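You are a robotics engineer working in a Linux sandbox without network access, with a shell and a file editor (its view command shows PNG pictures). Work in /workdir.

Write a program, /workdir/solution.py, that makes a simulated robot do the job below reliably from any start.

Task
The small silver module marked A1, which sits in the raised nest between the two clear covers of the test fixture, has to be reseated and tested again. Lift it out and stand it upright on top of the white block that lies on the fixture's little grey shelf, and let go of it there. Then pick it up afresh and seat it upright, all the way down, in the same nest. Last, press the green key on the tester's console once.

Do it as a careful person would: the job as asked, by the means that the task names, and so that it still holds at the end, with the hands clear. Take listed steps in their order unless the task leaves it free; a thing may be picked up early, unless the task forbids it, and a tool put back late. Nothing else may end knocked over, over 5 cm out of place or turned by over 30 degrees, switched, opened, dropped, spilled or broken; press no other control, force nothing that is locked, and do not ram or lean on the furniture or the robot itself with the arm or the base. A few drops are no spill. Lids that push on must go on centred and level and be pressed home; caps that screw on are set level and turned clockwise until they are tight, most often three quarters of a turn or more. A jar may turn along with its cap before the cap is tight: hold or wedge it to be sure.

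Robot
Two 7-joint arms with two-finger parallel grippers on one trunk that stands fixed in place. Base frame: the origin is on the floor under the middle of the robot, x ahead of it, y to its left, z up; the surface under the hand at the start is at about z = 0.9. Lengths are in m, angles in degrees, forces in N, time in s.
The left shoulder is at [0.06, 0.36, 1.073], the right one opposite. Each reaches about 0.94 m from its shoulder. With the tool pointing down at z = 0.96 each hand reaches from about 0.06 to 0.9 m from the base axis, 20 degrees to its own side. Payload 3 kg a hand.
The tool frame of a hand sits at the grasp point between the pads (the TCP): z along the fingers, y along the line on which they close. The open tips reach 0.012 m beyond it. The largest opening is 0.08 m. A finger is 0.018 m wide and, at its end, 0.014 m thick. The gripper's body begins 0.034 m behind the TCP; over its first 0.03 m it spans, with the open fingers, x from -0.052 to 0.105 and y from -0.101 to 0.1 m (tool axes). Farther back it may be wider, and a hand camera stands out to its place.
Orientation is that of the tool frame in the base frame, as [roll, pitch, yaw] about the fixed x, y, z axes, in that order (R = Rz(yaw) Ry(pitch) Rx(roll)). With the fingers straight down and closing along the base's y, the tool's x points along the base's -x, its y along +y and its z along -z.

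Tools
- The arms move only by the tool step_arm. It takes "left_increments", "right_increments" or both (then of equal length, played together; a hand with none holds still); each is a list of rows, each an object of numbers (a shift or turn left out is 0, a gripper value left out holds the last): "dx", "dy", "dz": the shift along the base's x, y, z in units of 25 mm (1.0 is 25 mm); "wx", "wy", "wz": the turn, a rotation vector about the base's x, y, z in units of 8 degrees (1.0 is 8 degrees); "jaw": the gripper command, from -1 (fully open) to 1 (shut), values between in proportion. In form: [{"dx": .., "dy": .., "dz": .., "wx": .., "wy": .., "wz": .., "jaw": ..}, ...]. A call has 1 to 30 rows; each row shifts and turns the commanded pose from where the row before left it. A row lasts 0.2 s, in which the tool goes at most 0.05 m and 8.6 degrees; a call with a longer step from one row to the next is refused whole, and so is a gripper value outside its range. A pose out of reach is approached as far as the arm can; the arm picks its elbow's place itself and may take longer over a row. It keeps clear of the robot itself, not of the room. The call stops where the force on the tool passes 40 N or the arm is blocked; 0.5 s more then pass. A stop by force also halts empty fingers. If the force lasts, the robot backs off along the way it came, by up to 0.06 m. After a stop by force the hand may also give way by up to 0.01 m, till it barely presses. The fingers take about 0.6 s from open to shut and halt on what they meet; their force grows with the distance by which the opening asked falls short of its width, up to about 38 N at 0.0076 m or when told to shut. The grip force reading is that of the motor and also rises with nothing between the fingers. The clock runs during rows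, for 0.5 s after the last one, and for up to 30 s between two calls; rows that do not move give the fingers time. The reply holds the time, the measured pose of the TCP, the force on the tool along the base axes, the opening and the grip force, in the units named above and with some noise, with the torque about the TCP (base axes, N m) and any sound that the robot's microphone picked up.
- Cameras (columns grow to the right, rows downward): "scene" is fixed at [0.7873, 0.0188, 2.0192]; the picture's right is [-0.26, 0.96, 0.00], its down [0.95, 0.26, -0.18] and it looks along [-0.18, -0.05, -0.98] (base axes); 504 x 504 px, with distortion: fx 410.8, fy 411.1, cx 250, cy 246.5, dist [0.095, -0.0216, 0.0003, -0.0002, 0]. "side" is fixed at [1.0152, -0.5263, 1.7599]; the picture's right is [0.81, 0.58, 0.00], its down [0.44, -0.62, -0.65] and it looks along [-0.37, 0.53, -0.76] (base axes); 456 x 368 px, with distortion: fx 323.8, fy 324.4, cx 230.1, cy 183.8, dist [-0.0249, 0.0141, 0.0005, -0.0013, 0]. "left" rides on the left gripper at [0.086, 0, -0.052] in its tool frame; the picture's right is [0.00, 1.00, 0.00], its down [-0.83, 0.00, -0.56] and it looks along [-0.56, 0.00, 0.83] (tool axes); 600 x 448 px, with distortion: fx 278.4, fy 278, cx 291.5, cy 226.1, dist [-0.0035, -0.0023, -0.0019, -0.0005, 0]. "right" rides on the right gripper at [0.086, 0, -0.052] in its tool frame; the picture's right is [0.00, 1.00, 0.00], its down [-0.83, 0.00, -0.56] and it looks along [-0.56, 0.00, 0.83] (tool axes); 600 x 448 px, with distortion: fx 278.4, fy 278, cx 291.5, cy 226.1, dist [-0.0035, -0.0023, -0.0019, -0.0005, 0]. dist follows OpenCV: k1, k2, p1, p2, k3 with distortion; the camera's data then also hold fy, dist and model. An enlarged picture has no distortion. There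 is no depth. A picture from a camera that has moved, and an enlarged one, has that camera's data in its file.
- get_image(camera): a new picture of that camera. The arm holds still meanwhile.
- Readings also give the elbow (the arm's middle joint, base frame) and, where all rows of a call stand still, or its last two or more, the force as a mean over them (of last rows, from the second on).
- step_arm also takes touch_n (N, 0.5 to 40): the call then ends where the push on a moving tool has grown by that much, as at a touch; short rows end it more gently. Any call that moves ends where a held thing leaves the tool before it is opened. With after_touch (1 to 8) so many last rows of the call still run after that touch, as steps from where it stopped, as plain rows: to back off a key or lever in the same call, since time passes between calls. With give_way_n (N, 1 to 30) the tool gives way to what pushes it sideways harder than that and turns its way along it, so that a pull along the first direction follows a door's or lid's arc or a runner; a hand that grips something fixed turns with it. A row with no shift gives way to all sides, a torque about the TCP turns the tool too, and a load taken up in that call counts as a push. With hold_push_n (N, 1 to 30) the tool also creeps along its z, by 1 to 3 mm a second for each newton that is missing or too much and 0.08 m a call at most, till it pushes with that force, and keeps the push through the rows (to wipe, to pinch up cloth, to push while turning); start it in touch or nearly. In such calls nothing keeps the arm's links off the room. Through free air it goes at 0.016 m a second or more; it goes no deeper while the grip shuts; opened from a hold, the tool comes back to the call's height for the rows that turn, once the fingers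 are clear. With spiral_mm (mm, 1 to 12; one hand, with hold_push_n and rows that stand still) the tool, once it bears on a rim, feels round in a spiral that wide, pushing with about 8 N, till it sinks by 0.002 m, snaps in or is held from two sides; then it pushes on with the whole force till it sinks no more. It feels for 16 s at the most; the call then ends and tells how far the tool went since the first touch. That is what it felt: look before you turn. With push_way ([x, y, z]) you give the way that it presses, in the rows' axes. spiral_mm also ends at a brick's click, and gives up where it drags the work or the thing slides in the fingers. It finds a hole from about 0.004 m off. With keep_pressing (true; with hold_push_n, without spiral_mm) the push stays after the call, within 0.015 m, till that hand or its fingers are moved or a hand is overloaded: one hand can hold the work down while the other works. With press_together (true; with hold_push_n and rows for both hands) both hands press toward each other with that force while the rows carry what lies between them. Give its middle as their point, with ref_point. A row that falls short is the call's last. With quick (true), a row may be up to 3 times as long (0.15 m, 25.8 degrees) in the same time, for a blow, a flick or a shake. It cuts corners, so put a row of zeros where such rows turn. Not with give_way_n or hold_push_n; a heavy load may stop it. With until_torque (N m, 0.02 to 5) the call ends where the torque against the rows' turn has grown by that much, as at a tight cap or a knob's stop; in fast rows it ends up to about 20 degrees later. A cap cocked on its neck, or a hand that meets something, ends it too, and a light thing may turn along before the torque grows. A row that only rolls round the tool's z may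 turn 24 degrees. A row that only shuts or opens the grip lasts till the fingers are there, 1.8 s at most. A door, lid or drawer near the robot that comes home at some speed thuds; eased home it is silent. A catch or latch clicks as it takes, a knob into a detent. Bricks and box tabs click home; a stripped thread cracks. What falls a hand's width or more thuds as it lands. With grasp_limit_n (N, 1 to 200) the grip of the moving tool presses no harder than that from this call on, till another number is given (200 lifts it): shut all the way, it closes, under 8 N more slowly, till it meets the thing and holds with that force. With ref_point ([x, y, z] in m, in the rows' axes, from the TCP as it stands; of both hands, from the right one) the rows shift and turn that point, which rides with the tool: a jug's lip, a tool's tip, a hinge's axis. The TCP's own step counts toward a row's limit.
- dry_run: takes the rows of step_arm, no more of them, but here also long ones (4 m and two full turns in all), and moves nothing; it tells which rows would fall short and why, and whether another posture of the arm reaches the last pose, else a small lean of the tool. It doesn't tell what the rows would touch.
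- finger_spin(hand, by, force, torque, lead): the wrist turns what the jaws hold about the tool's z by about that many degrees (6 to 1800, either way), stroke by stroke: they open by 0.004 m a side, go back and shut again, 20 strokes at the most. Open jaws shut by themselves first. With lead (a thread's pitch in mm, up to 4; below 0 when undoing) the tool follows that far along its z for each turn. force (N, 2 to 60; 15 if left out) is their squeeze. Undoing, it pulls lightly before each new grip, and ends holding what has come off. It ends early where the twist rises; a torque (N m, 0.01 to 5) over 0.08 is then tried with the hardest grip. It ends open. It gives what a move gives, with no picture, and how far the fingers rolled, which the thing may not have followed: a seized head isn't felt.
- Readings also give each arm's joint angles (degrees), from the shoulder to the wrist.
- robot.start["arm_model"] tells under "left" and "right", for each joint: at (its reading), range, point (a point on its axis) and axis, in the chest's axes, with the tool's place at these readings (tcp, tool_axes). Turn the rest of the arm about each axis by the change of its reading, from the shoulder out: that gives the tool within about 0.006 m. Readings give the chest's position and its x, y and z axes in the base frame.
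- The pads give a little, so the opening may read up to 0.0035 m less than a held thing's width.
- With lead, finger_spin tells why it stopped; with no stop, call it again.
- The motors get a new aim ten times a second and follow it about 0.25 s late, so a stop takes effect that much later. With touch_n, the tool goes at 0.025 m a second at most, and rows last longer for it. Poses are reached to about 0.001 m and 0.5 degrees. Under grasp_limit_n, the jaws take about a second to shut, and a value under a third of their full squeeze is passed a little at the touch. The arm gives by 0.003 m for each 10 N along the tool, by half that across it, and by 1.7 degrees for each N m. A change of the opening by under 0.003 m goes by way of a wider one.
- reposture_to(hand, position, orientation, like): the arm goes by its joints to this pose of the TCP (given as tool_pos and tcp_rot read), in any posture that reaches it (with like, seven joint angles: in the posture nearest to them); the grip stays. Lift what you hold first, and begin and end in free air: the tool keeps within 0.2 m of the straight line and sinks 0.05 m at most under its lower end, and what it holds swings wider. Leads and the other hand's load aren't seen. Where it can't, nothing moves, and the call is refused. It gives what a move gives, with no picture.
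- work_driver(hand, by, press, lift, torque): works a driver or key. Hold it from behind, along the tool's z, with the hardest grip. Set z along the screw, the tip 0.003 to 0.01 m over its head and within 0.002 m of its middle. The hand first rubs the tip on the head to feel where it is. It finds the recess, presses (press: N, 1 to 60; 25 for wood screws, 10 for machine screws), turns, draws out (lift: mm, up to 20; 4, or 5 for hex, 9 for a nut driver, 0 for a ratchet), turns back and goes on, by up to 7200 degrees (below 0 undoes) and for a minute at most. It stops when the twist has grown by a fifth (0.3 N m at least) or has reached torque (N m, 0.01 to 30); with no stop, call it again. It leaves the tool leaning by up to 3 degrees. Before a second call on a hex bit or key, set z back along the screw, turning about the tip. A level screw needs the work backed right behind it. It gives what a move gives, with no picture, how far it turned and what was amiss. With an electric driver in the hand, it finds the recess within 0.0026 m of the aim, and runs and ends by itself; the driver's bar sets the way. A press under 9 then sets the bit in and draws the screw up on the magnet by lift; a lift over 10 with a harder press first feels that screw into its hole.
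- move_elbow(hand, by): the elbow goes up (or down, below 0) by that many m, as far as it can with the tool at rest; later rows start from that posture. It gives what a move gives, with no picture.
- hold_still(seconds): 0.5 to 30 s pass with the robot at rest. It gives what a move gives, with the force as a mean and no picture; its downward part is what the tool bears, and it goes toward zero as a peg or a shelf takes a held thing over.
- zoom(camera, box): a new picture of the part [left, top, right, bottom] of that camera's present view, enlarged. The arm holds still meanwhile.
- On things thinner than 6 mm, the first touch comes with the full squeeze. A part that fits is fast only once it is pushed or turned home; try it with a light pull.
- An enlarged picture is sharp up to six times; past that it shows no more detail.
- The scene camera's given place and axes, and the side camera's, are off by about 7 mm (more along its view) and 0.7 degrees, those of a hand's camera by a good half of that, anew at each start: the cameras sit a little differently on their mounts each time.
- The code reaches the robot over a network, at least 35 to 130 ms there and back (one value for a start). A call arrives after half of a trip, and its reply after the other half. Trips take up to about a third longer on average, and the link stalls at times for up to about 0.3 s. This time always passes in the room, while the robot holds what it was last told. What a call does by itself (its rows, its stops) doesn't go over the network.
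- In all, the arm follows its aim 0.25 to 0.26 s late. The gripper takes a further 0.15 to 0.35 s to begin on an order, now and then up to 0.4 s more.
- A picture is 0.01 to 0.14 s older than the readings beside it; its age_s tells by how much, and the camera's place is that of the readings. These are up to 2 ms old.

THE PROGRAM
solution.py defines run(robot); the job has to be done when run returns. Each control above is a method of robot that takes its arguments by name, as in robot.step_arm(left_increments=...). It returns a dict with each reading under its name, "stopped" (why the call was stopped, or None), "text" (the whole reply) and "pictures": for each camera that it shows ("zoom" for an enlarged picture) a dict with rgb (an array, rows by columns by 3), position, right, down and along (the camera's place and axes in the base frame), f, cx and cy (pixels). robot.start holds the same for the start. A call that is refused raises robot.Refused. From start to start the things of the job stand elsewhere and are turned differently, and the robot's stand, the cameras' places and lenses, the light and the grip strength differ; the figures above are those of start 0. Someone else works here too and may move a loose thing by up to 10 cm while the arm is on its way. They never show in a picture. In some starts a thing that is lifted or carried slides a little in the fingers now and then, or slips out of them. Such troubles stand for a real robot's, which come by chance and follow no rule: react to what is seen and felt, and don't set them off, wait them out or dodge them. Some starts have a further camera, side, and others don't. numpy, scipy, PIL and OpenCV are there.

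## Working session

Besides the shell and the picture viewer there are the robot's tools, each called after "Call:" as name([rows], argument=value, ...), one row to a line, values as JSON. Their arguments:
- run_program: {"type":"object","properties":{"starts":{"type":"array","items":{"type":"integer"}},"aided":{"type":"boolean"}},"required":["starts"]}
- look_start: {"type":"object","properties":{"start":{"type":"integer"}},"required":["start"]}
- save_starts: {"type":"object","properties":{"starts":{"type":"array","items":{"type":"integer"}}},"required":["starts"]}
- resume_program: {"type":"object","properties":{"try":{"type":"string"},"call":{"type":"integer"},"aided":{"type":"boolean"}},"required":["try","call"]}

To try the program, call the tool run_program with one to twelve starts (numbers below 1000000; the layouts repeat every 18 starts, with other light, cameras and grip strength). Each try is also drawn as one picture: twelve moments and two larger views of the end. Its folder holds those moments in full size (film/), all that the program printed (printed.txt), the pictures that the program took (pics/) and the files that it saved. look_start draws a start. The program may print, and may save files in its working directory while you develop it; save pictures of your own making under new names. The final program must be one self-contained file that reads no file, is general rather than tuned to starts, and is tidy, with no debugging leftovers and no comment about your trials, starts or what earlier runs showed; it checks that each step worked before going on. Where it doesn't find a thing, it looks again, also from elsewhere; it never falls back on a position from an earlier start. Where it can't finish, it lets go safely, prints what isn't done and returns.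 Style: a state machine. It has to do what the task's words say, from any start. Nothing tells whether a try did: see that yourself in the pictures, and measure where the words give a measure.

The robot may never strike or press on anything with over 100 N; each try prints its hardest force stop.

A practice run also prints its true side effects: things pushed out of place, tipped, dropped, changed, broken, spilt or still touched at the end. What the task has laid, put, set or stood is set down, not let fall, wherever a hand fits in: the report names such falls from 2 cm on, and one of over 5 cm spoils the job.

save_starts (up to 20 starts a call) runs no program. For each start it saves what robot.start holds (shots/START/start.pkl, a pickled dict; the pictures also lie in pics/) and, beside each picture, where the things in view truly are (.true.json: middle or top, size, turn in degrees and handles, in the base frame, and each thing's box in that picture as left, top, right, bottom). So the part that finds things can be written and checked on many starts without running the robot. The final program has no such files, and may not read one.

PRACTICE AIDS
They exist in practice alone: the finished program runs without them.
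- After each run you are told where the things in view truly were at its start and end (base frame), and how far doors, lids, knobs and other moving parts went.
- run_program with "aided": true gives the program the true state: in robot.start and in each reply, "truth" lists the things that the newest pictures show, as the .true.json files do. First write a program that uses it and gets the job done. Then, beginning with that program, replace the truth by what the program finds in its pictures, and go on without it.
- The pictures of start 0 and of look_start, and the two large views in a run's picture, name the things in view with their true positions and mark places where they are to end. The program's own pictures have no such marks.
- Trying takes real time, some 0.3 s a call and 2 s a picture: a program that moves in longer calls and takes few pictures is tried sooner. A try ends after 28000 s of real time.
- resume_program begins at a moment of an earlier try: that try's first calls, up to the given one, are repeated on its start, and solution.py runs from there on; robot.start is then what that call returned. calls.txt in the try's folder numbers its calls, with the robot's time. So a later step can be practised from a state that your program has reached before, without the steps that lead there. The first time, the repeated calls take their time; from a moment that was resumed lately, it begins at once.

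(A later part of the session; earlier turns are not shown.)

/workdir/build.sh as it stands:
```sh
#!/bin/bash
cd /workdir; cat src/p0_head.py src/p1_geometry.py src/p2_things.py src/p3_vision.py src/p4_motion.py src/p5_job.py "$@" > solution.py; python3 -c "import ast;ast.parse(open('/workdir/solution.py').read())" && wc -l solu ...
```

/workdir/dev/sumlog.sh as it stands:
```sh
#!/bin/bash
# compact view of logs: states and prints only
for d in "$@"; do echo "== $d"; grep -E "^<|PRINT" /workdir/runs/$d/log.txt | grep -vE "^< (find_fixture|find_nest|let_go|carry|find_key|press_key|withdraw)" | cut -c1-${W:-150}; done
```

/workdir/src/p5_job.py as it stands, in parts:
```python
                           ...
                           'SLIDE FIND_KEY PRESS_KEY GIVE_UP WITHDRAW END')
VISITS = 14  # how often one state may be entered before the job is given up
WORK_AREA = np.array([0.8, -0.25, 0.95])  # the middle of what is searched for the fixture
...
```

Call:
run_program(starts=[100,101,102,103,104,105,106,107,108])

```text
start 100: the program ran to its end; ended at 125 s after 74 calls; force stops 0; side effects: none; picture: runs/022_start100/film.png
truly, at the start (base frame, m): small silver module middle [0.848, -0.329, 0.96], turned 90.0 degrees; white setting block middle [0.649, -0.179, 0.964], turned 90.0 degrees; green test key middle [0.792, 0.315, 0.963], slid to -0.0 (shut 0.0, open 0.004); small silver module middle [0.642, 0.273, 0.918], turned 89.0 degrees; small silver module middle [0.642, 0.218, 0.918], turned 87.0 degrees; small silver module middle [0.642, 0.328, 0.918], turned 91.0 degrees; blue program key middle [0.792, 0.263, 0.963], slid to -0.0 (shut 0.0, open 0.004); small silver module middle [0.702, 0.273, 0.918], turned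 90.0 degrees; small silver module middle [0.702, 0.218, 0.918], turned 88.0 degrees; yellow insulation key middle [0.792, 0.211, 0.963], slid to -0.0 (shut 0.0, open 0.004); black module tray middle [0.672, 0.3, 0.906], turned 90.0 degrees; small silver module middle [0.702, 0.328, 0.918], turned 92.0 degrees; small silver module middle [0.642, 0.383, 0.918], turned 93.0 degrees; white reset key middle [0.792, 0.159, 0.963], slid to -0.0 (shut 0.0, open 0.004); red emergency stop middle [0.797, 0.094, 0.986], slid to 0.0 (shut 0.0, open 0.008); test voltage dial middle [0.858, 0.236, 0.965], turned to 45.0 degrees (shut 0.0, open 90.0)
truly, at the end (base frame, m): small silver module middle [0.847, -0.329, 0.96], turned 90.0 degrees; white setting block middle [0.649, -0.179, 0.964], turned 90.0 degrees; green test key middle [0.792, 0.315, 0.963], slid to -0.0 (shut 0.0, open 0.004); small silver module middle [0.642, 0.383, 0.918], turned 93.0 degrees; small silver module middle [0.642, 0.328, 0.918], turned 91.0 degrees; small silver module middle [0.642, 0.273, 0.918], turned 89.0 degrees; small silver module middle [0.702, 0.328, 0.918], turned 92.0 degrees; black module tray middle [0.672, 0.3, 0.906], turned 90.0 degrees; green circuit board middle [0.643, 0.481, 0.91], turned 93.0 degrees; small silver module middle [0.642, 0.218, 0.918], turned 87.0 degrees; small silver module middle [0.702, 0.273, 0.918], turned 90.0 degrees; blue program key middle [0.792, 0.263, 0.963], slid to -0.0 (shut 0.0, open 0.004); small silver module middle [0.702, 0.218, 0.918], turned 88.0 degrees; yellow insulation key middle [0.792, 0.211, 0.963], slid to -0.0 (shut 0.0, open 0.004); green circuit board middle [0.643, 0.555, 0.91], turned 94.0 degrees; blue board tray middle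 [0.672, 0.555, 0.904], turned 90.0 degrees
truly, parts that move: green test key slides from 0 (shut) to 4 (open) mm: -0 at the start, -0 to 4 on the way, -0 at the end; blue program key slides from 0 (shut) to 4 (open) mm: -0 at the start, -0 to -0 on the way, -0 at the end; yellow insulation key slides from 0 (shut) to 4 (open) mm: -0 at the start, -0 to -0 on the way, -0 at the end; white reset key slides from 0 (shut) to 4 (open) mm: -0 at the start, -0 to -0 on the way, -0 at the end; red emergency stop slides from 0 (shut) to 8 (open) mm: 0 at the start, 0 to 0 on the way, 0 at the end; test voltage dial turns from 0 (shut) to 90 (open) degrees: 45 at the start, 45 to 45 on the way, 45 at the end; insulation test cover turns from 0 (shut) to 100 (open) degrees: -0 at the start, -0 to -0 on the way, -0 at the end; programming cover turns from 0 (shut) to 100 (open) degrees: -0 at the start, -0 to -0 on the way, -0 at the end
The module is reseated and the green key pressed.

start 101: the program ran to its end; ended at 119 s after 70 calls; force stops 0; side effects: none; picture: runs/022_start101/film.png
truly, at the start (base frame, m): small silver module middle [0.898, -0.329, 0.96], turned 90.0 degrees; white setting block middle [0.699, -0.18, 0.964], turned 90.0 degrees; green test key middle [0.842, 0.315, 0.963], slid to -0.0 (shut 0.0, open 0.004); small silver module middle [0.655, 0.298, 0.918], turned 91.0 degrees; small silver module middle [0.655, 0.243, 0.918], turned 89.0 degrees; small silver module middle [0.655, 0.353, 0.918], turned 93.0 degrees; small silver module middle [0.655, 0.188, 0.918], turned 87.0 degrees; black module tray middle [0.685, 0.271, 0.906], turned 90.0 degrees; small silver module middle [0.715, 0.298, 0.918],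 turned 92.0 degrees; small silver module middle [0.715, 0.243, 0.918], turned 90.0 degrees; small silver module middle [0.715, 0.188, 0.918], turned 88.0 degrees; green circuit board middle [0.656, 0.452, 0.91], turned 93.0 degrees
truly, at the end (base frame, m): small silver module middle [0.897, -0.33, 0.96], turned 90.0 degrees; white setting block middle [0.699, -0.18, 0.964], turned 90.0 degrees; green test key middle [0.842, 0.315, 0.963], slid to -0.0 (shut 0.0, open 0.004); small silver module middle [0.655, 0.353, 0.918], turned 93.0 degrees; small silver module middle [0.655, 0.298, 0.918], turned 91.0 degrees; small silver module middle [0.655, 0.243, 0.918], turned 89.0 degrees; green circuit board middle [0.656, 0.452, 0.91], turned 93.0 degrees; small silver module middle [0.715, 0.298, 0.918], turned 92.0 degrees; black module tray middle [0.685, 0.271, 0.906], turned 90.0 degrees; small silver module middle [0.655, 0.188, 0.918], turned 87.0 degrees; small silver module middle [0.715, 0.243, 0.918], turned 90.0 degrees; green circuit board middle [0.656, 0.526, 0.91], turned 94.0 degrees; blue board tray middle [0.685, 0.526, 0.904], turned 90.0 degrees; small silver module middle [0.715, 0.188, 0.918], turned 88.0 degrees; green circuit board middle [0.714, 0.526, 0.91], turned 91.0 degrees; blue program key middle [0.842, 0.263, 0.963], slid to -0.0 (shut 0.0, open 0.004)
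truly, parts that move: green test key slides from 0 (shut) to 4 (open) mm: -0 at the start, -0 to 4 on the way, -0 at the end; blue program key slides from 0 (shut) to 4 (open) mm: -0 at the start, -0 to -0 on the way, -0 at the end; programming cover turns from 0 (shut) to 100 (open) degrees: -0 at the start, -0 to -0 on the way, -0 at the end; insulation test cover turns from 0 (shut) to 100 (open) degrees: -0 at the start, -0 to -0 on the way, -0 at the end; test probe slides from 0 (shut) to 12 (open) mm: -0 at the start, -0 to -0 on the way, -0 at the end; left clamp bar turns from -3 (shut) to 90 (open) degrees: -1.7 at the start, -1.7 to -1.7 on the way, -1.7 at the end; left clamp lever turns from 0 (shut) to 59 (open) degrees: -0 at the start, -0 to -0 on the way, -0 at the end; insulation test pin bed slides from 0 (shut) to 2 (open) mm: -0 at the start, -0 to -0 on the way, -0 at the end
The module is reseated and the green key pressed.

start 102: the program ran to its end; ended at 129 s after 75 calls; force stops 0; side effects: none; picture: runs/022_start102/film.png
truly, at the start (base frame, m): small silver module middle [0.898, -0.329, 0.96], turned 90.0 degrees; white setting block middle [0.699, -0.18, 0.964], turned 90.0 degrees; green test key middle [0.842, 0.315, 0.963], slid to -0.0 (shut 0.0, open 0.004); small silver module middle [0.699, 0.272, 0.918], turned 89.0 degrees; small silver module middle [0.699, 0.217, 0.918], turned 87.0 degrees; small silver module middle [0.699, 0.327, 0.918], turned 91.0 degrees; right clamp lever middle [0.815, -0.08, 0.957], turned to -0.0 degrees (shut 0.0, open 59.0); small silver module middle [0.699, 0.382, 0.918], turned 93.0 degrees; small silver module middle [0.759, 0.272, 0.918], turned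 90.0 degrees; black module tray middle [0.729, 0.3, 0.906], turned 90.0 degrees; small silver module middle [0.759, 0.217, 0.918], turned 88.0 degrees; small silver module middle [0.759, 0.327, 0.918], turned 92.0 degrees; blue program key middle [0.842, 0.263, 0.963], slid to -0.0 (shut 0.0, open 0.004); yellow insulation key middle [0.842, 0.211, 0.963], slid to -0.0 (shut 0.0, open 0.004); right clamp bar middle [0.815, -0.104, 0.917], turned to -1.0 degrees (shut -3.0, open 90.0); white reset key middle [0.842, 0.159, 0.963], slid to -0.0 (shut 0.0, open 0.004)
truly, at the end (base frame, m): small silver module middle [0.897, -0.33, 0.96], turned 90.0 degrees; white setting block middle [0.699, -0.18, 0.964], turned 90.0 degrees; green test key middle [0.842, 0.315, 0.963], slid to -0.0 (shut 0.0, open 0.004); small silver module middle [0.699, 0.382, 0.918], turned 93.0 degrees; small silver module middle [0.699, 0.327, 0.918], turned 91.0 degrees; small silver module middle [0.699, 0.272, 0.918], turned 89.0 degrees; small silver module middle [0.699, 0.217, 0.918], turned 87.0 degrees; green circuit board middle [0.7, 0.481, 0.91], turned 93.0 degrees; black module tray middle [0.729, 0.3, 0.906], turned 90.0 degrees; small silver module middle [0.759, 0.327, 0.918], turned 92.0 degrees; small silver module middle [0.759, 0.272, 0.918], turned 90.0 degrees; small silver module middle [0.759, 0.217, 0.918], turned 88.0 degrees; blue program key middle [0.842, 0.263, 0.963], slid to -0.0 (shut 0.0, open 0.004); green circuit board middle [0.7, 0.555, 0.91], turned 94.0 degrees; right clamp lever middle [0.815, -0.08, 0.957], turned to -0.0 degrees (shut 0.0, open 59.0); yellow insulation key middle [0.842, 0.211, 0.963], slid to -0.0 (shut 0.0, open 0.004)
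truly, parts that move: green test key slides from 0 (shut) to 4 (open) mm: -0 at the start, -0 to 4 on the way, -0 at the end; right clamp lever turns from 0 (shut) to 59 (open) degrees: -0 at the start, -0 to -0 on the way, -0 at the end; blue program key slides from 0 (shut) to 4 (open) mm: -0 at the start, -0 to -0 on the way, -0 at the end; yellow insulation key slides from 0 (shut) to 4 (open) mm: -0 at the start, -0 to -0 on the way, -0 at the end; right clamp bar turns from -3 (shut) to 90 (open) degrees: -1 at the start, -1 to -1 on the way, -1 at the end; white reset key slides from 0 (shut) to 4 (open) mm: -0 at the start, -0 to -0 on the way, -0 at the end; insulation test cover turns from 0 (shut) to 100 (open) degrees: -0 at the start, -0 to -0 on the way, -0 at the end; programming cover turns from 0 (shut) to 100 (open) degrees: -0 at the start, -0 to -0 on the way, -0 at the end
The module is reseated and the green key pressed.

start 103: the program ran to its end; ended at 119 s after 70 calls; force stops 0; side effects: none; picture: runs/022_start103/film.png
truly, at the start (base frame, m): small silver module middle [0.848, -0.329, 0.96], turned 90.0 degrees; white setting block middle [0.649, -0.18, 0.964], turned 90.0 degrees; green test key middle [0.792, 0.315, 0.963], slid to -0.0 (shut 0.0, open 0.004); small silver module middle [0.635, 0.217, 0.918], turned 87.0 degrees; small silver module middle [0.635, 0.272, 0.918], turned 89.0 degrees; small silver module middle [0.635, 0.327, 0.918], turned 91.0 degrees; small silver module middle [0.695, 0.217, 0.918], turned 88.0 degrees; small silver module middle [0.695, 0.272, 0.918], turned 90.0 degrees; red emergency stop middle [0.797, 0.094, 0.986], slid to 0.0 (shut 0.0, open 0.008);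 yellow insulation key middle [0.792, 0.211, 0.963], slid to -0.0 (shut 0.0, open 0.004); white reset key middle [0.792, 0.159, 0.963], slid to -0.0 (shut 0.0, open 0.004); black module tray middle [0.665, 0.3, 0.906], turned 90.0 degrees; blue program key middle [0.792, 0.263, 0.963], slid to -0.0 (shut 0.0, open 0.004); small silver module middle [0.695, 0.327, 0.918], turned 92.0 degrees; small silver module middle [0.635, 0.382, 0.918], turned 93.0 degrees
truly, at the end (base frame, m): small silver module middle [0.847, -0.33, 0.96], turned 90.0 degrees; white setting block middle [0.649, -0.18, 0.964], turned 90.0 degrees; green test key middle [0.792, 0.315, 0.963], slid to -0.0 (shut 0.0, open 0.004); small silver module middle [0.635, 0.382, 0.918], turned 93.0 degrees; small silver module middle [0.635, 0.327, 0.918], turned 91.0 degrees; small silver module middle [0.635, 0.272, 0.918], turned 89.0 degrees; small silver module middle [0.695, 0.327, 0.918], turned 92.0 degrees; black module tray middle [0.665, 0.3, 0.906], turned 90.0 degrees; green circuit board middle [0.636, 0.481, 0.91], turned 93.0 degrees; small silver module middle [0.635, 0.217, 0.918], turned 87.0 degrees; small silver module middle [0.695, 0.272, 0.918], turned 90.0 degrees; blue program key middle [0.792, 0.263, 0.963], slid to -0.0 (shut 0.0, open 0.004); small silver module middle [0.695, 0.217, 0.918], turned 88.0 degrees; green circuit board middle [0.636, 0.555, 0.91], turned 94.0 degrees; yellow insulation key middle [0.792, 0.211, 0.963], slid to -0.0 (shut 0.0, open 0.004); blue board tray middle [0.665, 0.555, 0.904], turned 90.0 degrees
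truly, parts that move: green test key slides from 0 (shut) to 4 (open) mm: -0 at the start, -0 to 4 on the way, -0 at the end; red emergency stop slides from 0 (shut) to 8 (open) mm: 0 at the start, 0 to 0 on the way, 0 at the end; yellow insulation key slides from 0 (shut) to 4 (open) mm: -0 at the start, -0 to -0 on the way, -0 at the end; white reset key slides from 0 (shut) to 4 (open) mm: -0 at the start, -0 to -0 on the way, -0 at the end; blue program key slides from 0 (shut) to 4 (open) mm: -0 at the start, -0 to -0 on the way, -0 at the end; programming cover turns from 0 (shut) to 100 (open) degrees: -0 at the start, -0 to -0 on the way, -0 at the end; insulation test cover turns from 0 (shut) to 100 (open) degrees: -0 at the start, -0 to -0 on the way, -0 at the end; test probe slides from 0 (shut) to 12 (open) mm: -0 at the start, -0 to -0 on the way, -0 at the end
The module is reseated and the green key pressed.

start 104: the program ran to its end; ended at 129 s after 76 calls; force stops 0; side effects: none; picture: runs/022_start104/film.png
truly, at the start (base frame, m): small silver module middle [0.848, -0.329, 0.96], turned 90.0 degrees; white setting block middle [0.649, -0.18, 0.964], turned 90.0 degrees; green test key middle [0.792, 0.315, 0.963], slid to -0.0 (shut 0.0, open 0.004); small silver module middle [0.605, 0.304, 0.918], turned 91.0 degrees; small silver module middle [0.605, 0.249, 0.918], turned 89.0 degrees; small silver module middle [0.605, 0.359, 0.918], turned 93.0 degrees; small silver module middle [0.665, 0.304, 0.918], turned 92.0 degrees; small silver module middle [0.665, 0.249, 0.918], turned 90.0 degrees; small silver module middle [0.605, 0.194, 0.918], turned 87.0 degrees; black module tray middle [0.635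, 0.277, 0.906], turned 90.0 degrees; blue program key middle [0.792, 0.263, 0.963], slid to -0.0 (shut 0.0, open 0.004); small silver module middle [0.665, 0.194, 0.918], turned 88.0 degrees; yellow insulation key middle [0.792, 0.211, 0.963], slid to -0.0 (shut 0.0, open 0.004); white reset key middle [0.792, 0.159, 0.963], slid to -0.0 (shut 0.0, open 0.004); green circuit board middle [0.606, 0.458, 0.91], turned 93.0 degrees; red emergency stop middle [0.797, 0.094, 0.986], slid to 0.0 (shut 0.0, open 0.008)
truly, at the end (base frame, m): small silver module middle [0.847, -0.328, 0.96], turned 90.0 degrees; white setting block middle [0.649, -0.18, 0.964], turned 90.0 degrees; green test key middle [0.792, 0.315, 0.963], slid to -0.0 (shut 0.0, open 0.004); small silver module middle [0.605, 0.359, 0.918], turned 93.0 degrees; small silver module middle [0.605, 0.304, 0.918], turned 91.0 degrees; small silver module middle [0.605, 0.249, 0.918], turned 89.0 degrees; small silver module middle [0.665, 0.304, 0.918], turned 92.0 degrees; green circuit board middle [0.606, 0.458, 0.91], turned 93.0 degrees; black module tray middle [0.635, 0.277, 0.906], turned 90.0 degrees; small silver module middle [0.665, 0.249, 0.918], turned 90.0 degrees; small silver module middle [0.605, 0.194, 0.918], turned 87.0 degrees; green circuit board middle [0.606, 0.532, 0.91], turned 94.0 degrees; blue program key middle [0.792, 0.263, 0.963], slid to -0.0 (shut 0.0, open 0.004); small silver module middle [0.665, 0.194, 0.918], turned 88.0 degrees; right clamp lever middle [0.765, -0.08, 0.957], turned to -0.0 degrees (shut 0.0, open 59.0); blue board tray middle [0.635, 0.532, 0.904], turned 90.0 degrees
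truly, parts that move: green test key slides from 0 (shut) to 4 (open) mm: -0 at the start, -0 to 4 on the way, -0 at the end; blue program key slides from 0 (shut) to 4 (open) mm: -0 at the start, -0 to -0 on the way, -0 at the end; yellow insulation key slides from 0 (shut) to 4 (open) mm: -0 at the start, -0 to -0 on the way, -0 at the end; white reset key slides from 0 (shut) to 4 (open) mm: -0 at the start, -0 to -0 on the way, -0 at the end; red emergency stop slides from 0 (shut) to 8 (open) mm: 0 at the start, 0 to 0 on the way, 0 at the end; right clamp lever turns from 0 (shut) to 59 (open) degrees: -0 at the start, -0 to -0 on the way, -0 at the end; insulation test cover turns from 0 (shut) to 100 (open) degrees: -0 at the start, -0 to -0 on the way, -0 at the end; programming cover turns from 0 (shut) to 100 (open) degrees: -0 at the start, -0 to -0 on the way, -0 at the end
The module is reseated and the green key pressed.

start 105: the program ran to its end; ended at 425 s after 269 calls; force stops 0; side effects: none; picture: runs/022_start105/film.png
truly, at the start (base frame, m): small silver module middle [0.848, -0.329, 0.96], turned 90.0 degrees; white setting block middle [0.649, -0.179, 0.964], turned 90.0 degrees; green test key middle [0.792, 0.315, 0.963], slid to -0.0 (shut 0.0, open 0.004); small silver module middle [0.605, 0.253, 0.918], turned 89.0 degrees; small silver module middle [0.605, 0.198, 0.918], turned 87.0 degrees; small silver module middle [0.605, 0.308, 0.918], turned 91.0 degrees; small silver module middle [0.665, 0.253, 0.918], turned 90.0 degrees; small silver module middle [0.605, 0.363, 0.918], turned 93.0 degrees; small silver module middle [0.665, 0.198, 0.918], turned 88.0 degrees; black module tray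 middle [0.635, 0.28, 0.906], turned 90.0 degrees; small silver module middle [0.665, 0.308, 0.918], turned 92.0 degrees; blue program key middle [0.792, 0.263, 0.963], slid to -0.0 (shut 0.0, open 0.004); yellow insulation key middle [0.792, 0.211, 0.963], slid to -0.0 (shut 0.0, open 0.004); white reset key middle [0.792, 0.159, 0.963], slid to -0.0 (shut 0.0, open 0.004); red emergency stop middle [0.797, 0.094, 0.986], slid to 0.0 (shut 0.0, open 0.008); green circuit board middle [0.606, 0.461, 0.91], turned 93.0 degrees
truly, at the end (base frame, m): small silver module middle [0.847, -0.33, 0.96], turned 90.0 degrees; white setting block middle [0.649, -0.179, 0.964], turned 90.0 degrees; green test key middle [0.792, 0.315, 0.963], slid to -0.0 (shut 0.0, open 0.004); small silver module middle [0.605, 0.363, 0.918], turned 93.0 degrees; small silver module middle [0.605, 0.308, 0.918], turned 91.0 degrees; small silver module middle [0.605, 0.253, 0.918], turned 89.0 degrees; small silver module middle [0.665, 0.308, 0.918], turned 92.0 degrees; green circuit board middle [0.606, 0.461, 0.91], turned 93.0 degrees; black module tray middle [0.635, 0.28, 0.906], turned 90.0 degrees; small silver module middle [0.665, 0.253, 0.918], turned 90.0 degrees; small silver module middle [0.605, 0.198, 0.918], turned 87.0 degrees; blue program key middle [0.792, 0.263, 0.963], slid to -0.0 (shut 0.0, open 0.004); small silver module middle [0.665, 0.198, 0.918], turned 88.0 degrees; green circuit board middle [0.606, 0.535, 0.91], turned 94.0 degrees; blue board tray middle [0.635, 0.535, 0.904], turned 90.0 degrees; green circuit board middle [0.664, 0.535, 0.91], turned 91.0 degrees
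truly, parts that move: green test key slides from 0 (shut) to 4 (open) mm: -0 at the start, -0 to 4 on the way, -0 at the end; blue program key slides from 0 (shut) to 4 (open) mm: -0 at the start, -0 to -0 on the way, -0 at the end; yellow insulation key slides from 0 (shut) to 4 (open) mm: -0 at the start, -0 to -0 on the way, -0 at the end; white reset key slides from 0 (shut) to 4 (open) mm: -0 at the start, -0 to -0 on the way, -0 at the end; red emergency stop slides from 0 (shut) to 8 (open) mm: 0 at the start, 0 to 0 on the way, 0 at the end; insulation test cover turns from 0 (shut) to 100 (open) degrees: -0 at the start, -0 to -0 on the way, -0 at the end; programming cover turns from 0 (shut) to 100 (open) degrees: -0 at the start, -0 to -0 on the way, -0 at the end; test probe slides from 0 (shut) to 12 (open) mm: -0 at the start, -0 to -0 on the way, -0 at the end
The module slipped out of the fingers.
The module slipped out of the fingers.
The module is reseated and the green key pressed.

start 106: the program ran to its end; ended at 122 s after 72 calls; force stops 0; side effects: none; picture: runs/022_start106/film.png
truly, at the start (base frame, m): small silver module middle [0.898, -0.329, 0.96], turned 90.0 degrees; white setting block middle [0.699, -0.18, 0.964], turned 90.0 degrees; green test key middle [0.842, 0.315, 0.963], slid to -0.0 (shut 0.0, open 0.004); small silver module middle [0.687, 0.272, 0.918], turned 89.0 degrees; small silver module middle [0.687, 0.217, 0.918], turned 87.0 degrees; small silver module middle [0.687, 0.327, 0.918], turned 91.0 degrees; small silver module middle [0.687, 0.382, 0.918], turned 93.0 degrees; black module tray middle [0.717, 0.3, 0.906], turned 90.0 degrees; small silver module middle [0.747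, 0.272, 0.918], turned 90.0 degrees; small silver module middle [0.747, 0.217, 0.918], turned 88.0 degrees; small silver module middle [0.747, 0.327, 0.918], turned 92.0 degrees; blue program key middle [0.842, 0.263, 0.963], slid to -0.0 (shut 0.0, open 0.004); yellow insulation key middle [0.842, 0.211, 0.963], slid to -0.0 (shut 0.0, open 0.004); white reset key middle [0.842, 0.159, 0.963], slid to -0.0 (shut 0.0, open 0.004); green circuit board middle [0.688, 0.481, 0.91], turned 93.0 degrees; red emergency stop middle [0.847, 0.094, 0.986], slid to 0.0 (shut 0.0, open 0.008)
truly, at the end (base frame, m): small silver module middle [0.897, -0.329, 0.96], turned 90.0 degrees; white setting block middle [0.699, -0.18, 0.964], turned 90.0 degrees; green test key middle [0.842, 0.315, 0.963], slid to -0.0 (shut 0.0, open 0.004); small silver module middle [0.687, 0.382, 0.918], turned 93.0 degrees; small silver module middle [0.687, 0.327, 0.918], turned 91.0 degrees; small silver module middle [0.687, 0.272, 0.918], turned 89.0 degrees; small silver module middle [0.687, 0.217, 0.918], turned 87.0 degrees; green circuit board middle [0.688, 0.481, 0.91], turned 93.0 degrees; small silver module middle [0.747, 0.327, 0.918], turned 92.0 degrees; black module tray middle [0.717, 0.3, 0.906], turned 90.0 degrees; small silver module middle [0.747, 0.272, 0.918], turned 90.0 degrees; small silver module middle [0.747, 0.217, 0.918], turned 88.0 degrees; green circuit board middle [0.688, 0.555, 0.91], turned 94.0 degrees; blue program key middle [0.842, 0.263, 0.963], slid to -0.0 (shut 0.0, open 0.004); blue board tray middle [0.717, 0.555, 0.904], turned 90.0 degrees; yellow insulation key middle [0.842, 0.211, 0.963], slid to -0.0 (shut 0.0, open 0.004)
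truly, parts that move: green test key slides from 0 (shut) to 4 (open) mm: -0 at the start, -0 to 4 on the way, -0 at the end; blue program key slides from 0 (shut) to 4 (open) mm: -0 at the start, -0 to -0 on the way, -0 at the end; yellow insulation key slides from 0 (shut) to 4 (open) mm: -0 at the start, -0 to -0 on the way, -0 at the end; white reset key slides from 0 (shut) to 4 (open) mm: -0 at the start, -0 to -0 on the way, -0 at the end; red emergency stop slides from 0 (shut) to 8 (open) mm: 0 at the start, 0 to 0 on the way, 0 at the end; insulation test cover turns from 0 (shut) to 100 (open) degrees: -0 at the start, -0 to -0 on the way, -0 at the end; programming cover turns from 0 (shut) to 100 (open) degrees: -0 at the start, -0 to -0 on the way, -0 at the end; test probe slides from 0 (shut) to 12 (open) mm: -0 at the start, -0 to -0 on the way, -0 at the end
The module is reseated and the green key pressed.

start 107: the program ran to its end; ended at 128 s after 76 calls; force stops 0; side effects: none; picture: runs/022_start107/film.png
truly, at the start (base frame, m): small silver module middle [0.848, -0.279, 0.96], turned 90.0 degrees; white setting block middle [0.645, -0.151, 0.964], turned 92.0 degrees; green test key middle [0.792, 0.365, 0.963], slid to -0.0 (shut 0.0, open 0.004); small silver module middle [0.655, 0.268, 0.918], turned 87.0 degrees; small silver module middle [0.655, 0.323, 0.918], turned 89.0 degrees; yellow insulation key middle [0.792, 0.261, 0.963], slid to -0.0 (shut 0.0, open 0.004); blue program key middle [0.792, 0.313, 0.963], slid to -0.0 (shut 0.0, open 0.004); white reset key middle [0.792, 0.209, 0.963], slid to -0.0 (shut 0.0, open 0.004); small silver module middle [0.655, 0.378, 0.918], turned 91.0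 degrees; small silver module middle [0.715, 0.268, 0.918], turned 88.0 degrees; small silver module middle [0.715, 0.323, 0.918], turned 90.0 degrees; red emergency stop middle [0.797, 0.144, 0.986], slid to 0.0 (shut 0.0, open 0.008); black module tray middle [0.685, 0.35, 0.906], turned 90.0 degrees; small silver module middle [0.715, 0.378, 0.918], turned 92.0 degrees; small silver module middle [0.655, 0.433, 0.918], turned 93.0 degrees; test voltage dial middle [0.858, 0.286, 0.965], turned to 45.0 degrees (shut 0.0, open 90.0)
truly, at the end (base frame, m): small silver module middle [0.847, -0.278, 0.96], turned 90.0 degrees; white setting block middle [0.645, -0.151, 0.964], turned 92.0 degrees; green test key middle [0.792, 0.365, 0.963], slid to -0.0 (shut 0.0, open 0.004); small silver module middle [0.655, 0.378, 0.918], turned 91.0 degrees; small silver module middle [0.655, 0.323, 0.918], turned 89.0 degrees; small silver module middle [0.655, 0.433, 0.918], turned 93.0 degrees; small silver module middle [0.655, 0.268, 0.918], turned 87.0 degrees; black module tray middle [0.685, 0.35, 0.906], turned 90.0 degrees; small silver module middle [0.715, 0.378, 0.918], turned 92.0 degrees; small silver module middle [0.715, 0.323, 0.918], turned 90.0 degrees; blue program key middle [0.792, 0.313, 0.963], slid to -0.0 (shut 0.0, open 0.004); small silver module middle [0.715, 0.268, 0.918], turned 88.0 degrees; yellow insulation key middle [0.792, 0.261, 0.963], slid to -0.0 (shut 0.0, open 0.004); green circuit board middle [0.656, 0.531, 0.91], turned 93.0 degrees; white reset key middle [0.792, 0.209, 0.963], slid to -0.0 (shut 0.0, open 0.004); right clamp lever middle [0.765, -0.03, 0.957], turned to -0.0 degrees (shut 0.0, open 59.0)
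truly, parts that move: green test key slides from 0 (shut) to 4 (open) mm: -0 at the start, -0 to 4 on the way, -0 at the end; yellow insulation key slides from 0 (shut) to 4 (open) mm: -0 at the start, -0 to -0 on the way, -0 at the end; blue program key slides from 0 (shut) to 4 (open) mm: -0 at the start, -0 to -0 on the way, -0 at the end; white reset key slides from 0 (shut) to 4 (open) mm: -0 at the start, -0 to -0 on the way, -0 at the end; red emergency stop slides from 0 (shut) to 8 (open) mm: 0 at the start, 0 to 0 on the way, 0 at the end; test voltage dial turns from 0 (shut) to 90 (open) degrees: 45 at the start, 45 to 45 on the way, 45 at the end; right clamp lever turns from 0 (shut) to 59 (open) degrees: -0 at the start, -0 to -0 on the way, -0 at the end; insulation test cover turns from 0 (shut) to 100 (open) degrees: -0 at the start, -0 to -0 on the way, -0 at the end
The module is reseated and the green key pressed.

start 108: the program ran to its end; ended at 270 s after 162 calls; force stops 0; side effects: none; picture: runs/022_start108/film.png
truly, at the start (base frame, m): small silver module middle [0.848, -0.329, 0.96], turned 90.0 degrees; white setting block middle [0.649, -0.179, 0.964], turned 90.0 degrees; green test key middle [0.792, 0.315, 0.963], slid to -0.0 (shut 0.0, open 0.004); small silver module middle [0.647, 0.218, 0.918], turned 87.0 degrees; small silver module middle [0.647, 0.273, 0.918], turned 89.0 degrees; small silver module middle [0.647, 0.328, 0.918], turned 91.0 degrees; yellow insulation key middle [0.792, 0.211, 0.963], slid to -0.0 (shut 0.0, open 0.004); small silver module middle [0.707, 0.218, 0.918], turned 88.0 degrees; blue program key middle [0.792, 0.263, 0.963], slid to -0.0 (shut 0.0, open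 0.004); white reset key middle [0.792, 0.159, 0.963], slid to -0.0 (shut 0.0, open 0.004); small silver module middle [0.707, 0.273, 0.918], turned 90.0 degrees; red emergency stop middle [0.797, 0.094, 0.986], slid to 0.0 (shut 0.0, open 0.008); black module tray middle [0.677, 0.3, 0.906], turned 90.0 degrees; small silver module middle [0.707, 0.328, 0.918], turned 92.0 degrees; small silver module middle [0.647, 0.383, 0.918], turned 93.0 degrees; test voltage dial middle [0.858, 0.236, 0.965], turned to 45.0 degrees (shut 0.0, open 90.0)
truly, at the end (base frame, m): small silver module middle [0.847, -0.33, 0.96], turned 90.0 degrees; white setting block middle [0.649, -0.179, 0.964], turned 90.0 degrees; green test key middle [0.792, 0.315, 0.963], slid to -0.0 (shut 0.0, open 0.004); small silver module middle [0.647, 0.383, 0.918], turned 93.0 degrees; small silver module middle [0.647, 0.328, 0.918], turned 91.0 degrees; small silver module middle [0.647, 0.273, 0.918], turned 89.0 degrees; small silver module middle [0.707, 0.328, 0.918], turned 92.0 degrees; black module tray middle [0.677, 0.3, 0.906], turned 90.0 degrees; small silver module middle [0.647, 0.218, 0.918], turned 87.0 degrees; green circuit board middle [0.648, 0.481, 0.91], turned 93.0 degrees; small silver module middle [0.707, 0.273, 0.918], turned 90.0 degrees; blue program key middle [0.792, 0.263, 0.963], slid to -0.0 (shut 0.0, open 0.004); small silver module middle [0.707, 0.218, 0.918], turned 88.0 degrees; yellow insulation key middle [0.792, 0.211, 0.963], slid to -0.0 (shut 0.0, open 0.004); green circuit board middle [0.648, 0.555, 0.91], turned 94.0 degrees; blue board tray middle [0.677, 0.555, 0.904], turned 90.0 degrees
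truly, parts that move: green test key slides from 0 (shut) to 4 (open) mm: -0 at the start, -0 to 4 on the way, -0 at the end; yellow insulation key slides from 0 (shut) to 4 (open) mm: -0 at the start, -0 to -0 on the way, -0 at the end; blue program key slides from 0 (shut) to 4 (open) mm: -0 at the start, -0 to -0 on the way, -0 at the end; white reset key slides from 0 (shut) to 4 (open) mm: -0 at the start, -0 to -0 on the way, -0 at the end; red emergency stop slides from 0 (shut) to 8 (open) mm: 0 at the start, 0 to 0 on the way, 0 at the end; test voltage dial turns from 0 (shut) to 90 (open) degrees: 45 at the start, 45 to 45 on the way, 45 at the end; programming cover turns from 0 (shut) to 100 (open) degrees: -0 at the start, -0 to -0 on the way, -0 at the end; insulation test cover turns from 0 (shut) to 100 (open) degrees: -0 at the start, -0 to -0 on the way, -0 at the end
The module slipped out of the fingers.
The module slipped out of the fingers.
The module slipped out of the fingers.
The module is reseated and the green key pressed.
```

```bash
cd /workdir && W=175 dev/sumlog.sh 022_start105 022_start108; for s in 100 101 102 103 104 106 107; do echo $s $(grep -E "^< (inspect|find_block|stand)" runs/022_start$s/log.txt | awk '{print $2,$3}' | tr '\n' ' ') $(grep -A1 -B0 "picture 6$" runs/022_start$s/log.txt | tail -1 | awk '{print $NF}'); done
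```

```text
== 022_start105
< find_block PLAN 6s [ 648.8 -179.1  971.8][ 0.   0.  90.3]
< plan PICK 1s cost 3.16 pick [  0. -17. 180.] open 0.045 esc [0. 0. 0.] put [  0. -17. 180.] target [ 648.4 -179.1  972.3][0.  0.  0.2]
< pick CARRY 15s 
< stand LET_GO 8s [ 648.8 -179.1  971.8][ 0.   0.  90.3] held [ 1.2 -0.  22.1][-179.8  -16.6    0. ] at [ 648.  -179.3  973.5][-0.3 -0.2  0.2]
< inspect PLAN 2s [ 648.6 -178.5  973.4][0.  0.  0.2]
< plan PICK 1s cost 0.16 pick [  0. -17. 180.] open 0.045 esc [0. 0. 0.] put [  0. -17. 180.] target [ 847.5 -328.9  947. ][0.  0.  0.2]
< pick CARRY 11s 
PRINT The module slipped out of the fingers.
< search FIND_BLOCK 15s [ 618.3 -356.9  917. ][89.8 -7.3 42.7]
< find_block PLAN 6s [ 649. -179.  972.][ 0.   0.  90.3]
< plan PICK 1s cost 5.22 pick [ 25.  14. -46.] open 0.06 esc [0. 0. 0.] put [-62.  -0. -90.] target [ 648.6 -179.   972.5][0.  0.  0.2]
< pick CARRY 14s 
< stand CARRY 3s [ 649. -179.  972.][ 0.   0.  90.3] held [ 7.2 -0.5 13.6][-1.151e+02 -1.000e-01  9.000e+01] at [ 646.9 -180.7 1008.4][ 2.8  0.  -0.3]
< stand LET_GO 6s [ 649. -179.  972.][ 0.   0.  90.3] held [ 7.6 -0.7 12.9][-115.1   -0.5   90.2] at [ 648.4 -166.5  988.8][89.8  0.  -0.1]
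< inspect PLAN 1s [ 646.6 -165.1  989.8][95.2 -7.2  0.8]
< plan PICK 1s cost 5.08 pick [48. -5. 94.] open 0.06 esc [0. 0. 0.] put [-47.  -0.  90.] target [ 648.6 -179.   972.5][0.  0.  0.2]
< pick CARRY 13s 
< stand CARRY 3s [ 649. -179.  972.][ 0.   0.  90.3] held [-5.6  1.  15. ][-138.5   -0.6  -90.6] at [ 648.8 -179.3 1010.2][-5.5  0.6  0.1]
< stand LET_GO 5s [ 649. -179.  972.][ 0.   0.  90.3] held [-6.3  0.8 14.6][-138.5   -0.3  -90.3] at [ 661.1 -173.   990. ][ 89.8  -0.  -60. ]
< inspect PLAN 1s [ 660.1 -170.6  988.3][ 89.7  -7.1 -57.6]
< plan PICK 0s cost 5.08 pick [ 18. -39.  35.] open 0.06 esc [0. 0. 0.] put [-47.  -0.  90.] target [ 648.6 -179.   972.5][0.  0.  0.2]
< pick CARRY 10s 
< stand LET_GO 7s [ 649. -179.  972.][ 0.   0.  90.3] held [-6.7  0.6 15. ][-133.2    0.4  -89.7] at [ 649.3 -180.   973.4][ 0.1 -0.1  0.5]
< inspect PLAN 1s [ 649.3 -180.   973.7][0.  0.  0.5]
< plan PICK 1s cost 0.16 pick [  0. -17. 180.] open 0.045 esc [0. 0. 0.] put [  0. -17. 180.] target [ 847.5 -328.9  947. ][0.  0.  0.2]
< pick CARRY 13s 
PRINT The module slipped out of the fingers.
< search FIND_BLOCK 25s [ 681.2 -320.3  927.6][179.2   0.  155.7]
< find_block PLAN 4s [ 648.8 -178.9  972.2][ 0.   0.  90.1]
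< plan PICK 1s cost 8.83 pick [ -0.  -2. 156.] open 0.045 esc [0. 0. 0.] put [-0.  2.  0.] target [ 648.5 -178.9  999.2][180.    0.    0.2]
< pick CARRY 11s 
< stand LET_GO 6s [ 648.8 -178.9  972.2][ 0.   0.  90.1] held [-3.2  0.2 -4.6][  0.3   2.  179.9] at [ 649.7 -178.8 1000.1][179.8   0.3   0.5]
< inspect PLAN 1s [ 649.4 -178.3 1000.2][179.9   0.4   0.5]
< plan PICK 1s cost 7.12 pick [43.  1. 90.] open 0.06 esc [0. 0. 0.] put [-47.  -0.  90.] target [ 648.4 -165.7  984.7][90.   0.   0.2]
< pick CARRY 10s 
< stand LET_GO 6s [ 648.8 -178.9  972.2][ 0.   0.  90.1] held [-6.2  0.7  1.6][-46.    0.7 -90.1] at [ 649.3 -166.3  989.3][90.1  0.   0.4]
< inspect PLAN 1s [ 649.3 -166.1  988.1][90.3 -7.7  1.7]
< plan PICK 1s cost 4.96 pick [44. -5. 95.] open 0.06 esc [0. 0. 0.] put [-47.  -0.  90.] target [ 648.5 -178.9  972.7][0.  0.  0.2]
< pick CARRY 12s 
< stand LET_GO 6s [ 648.8 -178.9  972.2][ 0.   0.  90.1] held [-6.9  0.5 14.6][-133.9   -0.7  -89.6] at [ 648.6 -178.2  973.4][0.1 0.1 0.4]
< inspect PLAN 1s [ 648.7 -178.3  973.3][0.  0.  0.7]
< plan PICK 1s cost 0.16 pick [  0. -17. 181.] open 0.045 esc [0. 0. 0.] put [  0. -17. 180.] target [ 847.5 -328.9  947. ][0.  0.  0.2]
< pick CARRY 10s 
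< seat LET_GO 13s held [ 0.1  0.1 21.5][179.9 -17.6   0.3] at [ 0.4 -0.8 -0.4][ 0.2 -0.1 -0.1]
< inspect FIND_KEY 2s [ 847.4 -329.   948.2][0.  0.  0.4]
PRINT The module is reseated and the green key pressed.
== 022_start108
< find_block PLAN 9s [ 649.3 -179.4  972.1][ 0.   0.  90.2]
< plan PICK 1s cost 3.16 pick [  0. -17. 180.] open 0.045 esc [0. 0. 0.] put [  0. -17. 180.] target [ 649.  -179.4  972.6][0.  0.  0.1]
< pick CARRY 14s 
PRINT The module slipped out of the fingers.
< search FIND_BLOCK 19s [ 845.1 -330.2  968. ][-100.3   88.3 -100.1]
< find_block PLAN 7s [ 648.9 -179.2  972. ][ 0.   0.  90.2]
< plan PICK 3s cost 7.46 pick [ -2. -17.   0.] open 0.045 esc [0. 0. 0.] put [-17.  -0. -90.] target [ 648.9 -166.   992.2][89.9 90.   0. ]
< pick CARRY 15s 
PRINT The module slipped out of the fingers.
< search FIND_BLOCK 20s [ 664.9 -255.8  914.7][-75.7  -0.5 -99.9]
< find_block PLAN 7s [ 649.1 -179.4  972.3][ 0.   0.  90.3]
< plan PICK 2s cost 6.20 pick [  3.  18. -10.] open 0.06 esc [-7.77156117e-18 -3.50000000e-02  0.00000000e+00] put [ 29. -50.  30.] target [ 648.9 -179.1  972.8][  0.    0.  -
< pick CARRY 12s 
< stand LET_GO 7s [ 649.1 -179.4  972.3][ 0.   0.  90.3] held [16.1  0.4 12.3][120.4  -0.5 -90.8] at [ 649.  -179.9  975. ][ -0.   0. -60.]
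< inspect PLAN 1s [ 647.1 -179.9  973.6][  0.    0.  -55.7]
< plan PICK 0s cost 0.32 pick [-14. -10. 124.] open 0.045 esc [0. 0. 0.] put [  0. -17. 180.] target [ 847.4 -329.2  947.4][0.  0.  0.1]
PRINT The module slipped out of the fingers.
< search FIND_BLOCK 12s [ 643.4 -178.5  973.9][ -0.3  -0.5 -46.5]
< find_block PLAN 5s [ 649.  -179.6  972.3][ 0.   0.  90.4]
< plan PICK 1s cost 0.29 pick [-13. -12. 134.] open 0.045 esc [0. 0. 0.] put [  0. -17. 180.] target [ 847.4 -329.2  947.4][0.  0.  0.1]
< pick CARRY 11s 
< seat LET_GO 17s held [ 1.1 -0.1 21.9][ 1.799e+02 -1.660e+01  1.000e-01] at [ 0.7 -0.1  0.2][-0.  -0.6 -0.1]
< inspect FIND_KEY 1s [ 848.1 -330.4  947.5][0.  0.  0.1]
PRINT The module is reseated and the green key pressed.
100 find_block PLAN stand LET_GO inspect PLAN inspect FIND_KEY 0.91
101 find_block PLAN stand LET_GO inspect PLAN inspect FIND_KEY 0.98
102 find_block PLAN stand LET_GO inspect PLAN inspect FIND_KEY 0.98
103 find_block PLAN stand LET_GO inspect PLAN inspect FIND_KEY 0.99
104 find_block PLAN stand LET_GO inspect PLAN inspect FIND_KEY 0.99
106 find_block PLAN stand LET_GO inspect PLAN inspect FIND_KEY 0.99
107 find_block PLAN stand LET_GO inspect PLAN inspect FIND_KEY 0.95
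```

View /workdir/runs/022_start108/film.png

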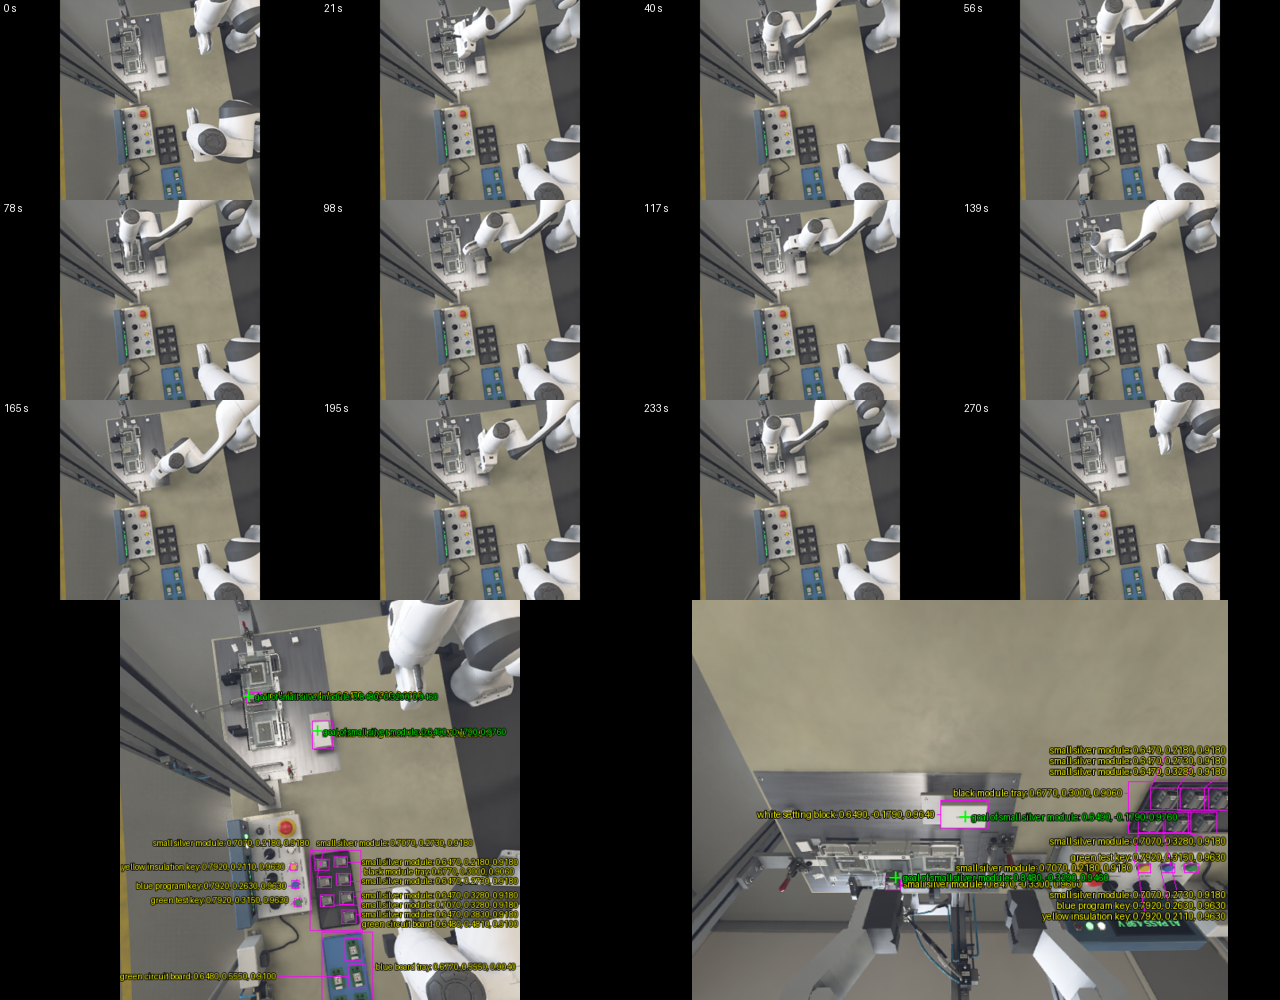

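```bash
cd /workdir && sed -i 's/^VISITS = 14 /VISITS = 20 /' src/p5_job.py && ./build.sh dev/trace.py && df -h /workdir | tail -1
```

```text
1359 solution.py
/dev/vda        252G  5.4G   76G   7% /
```

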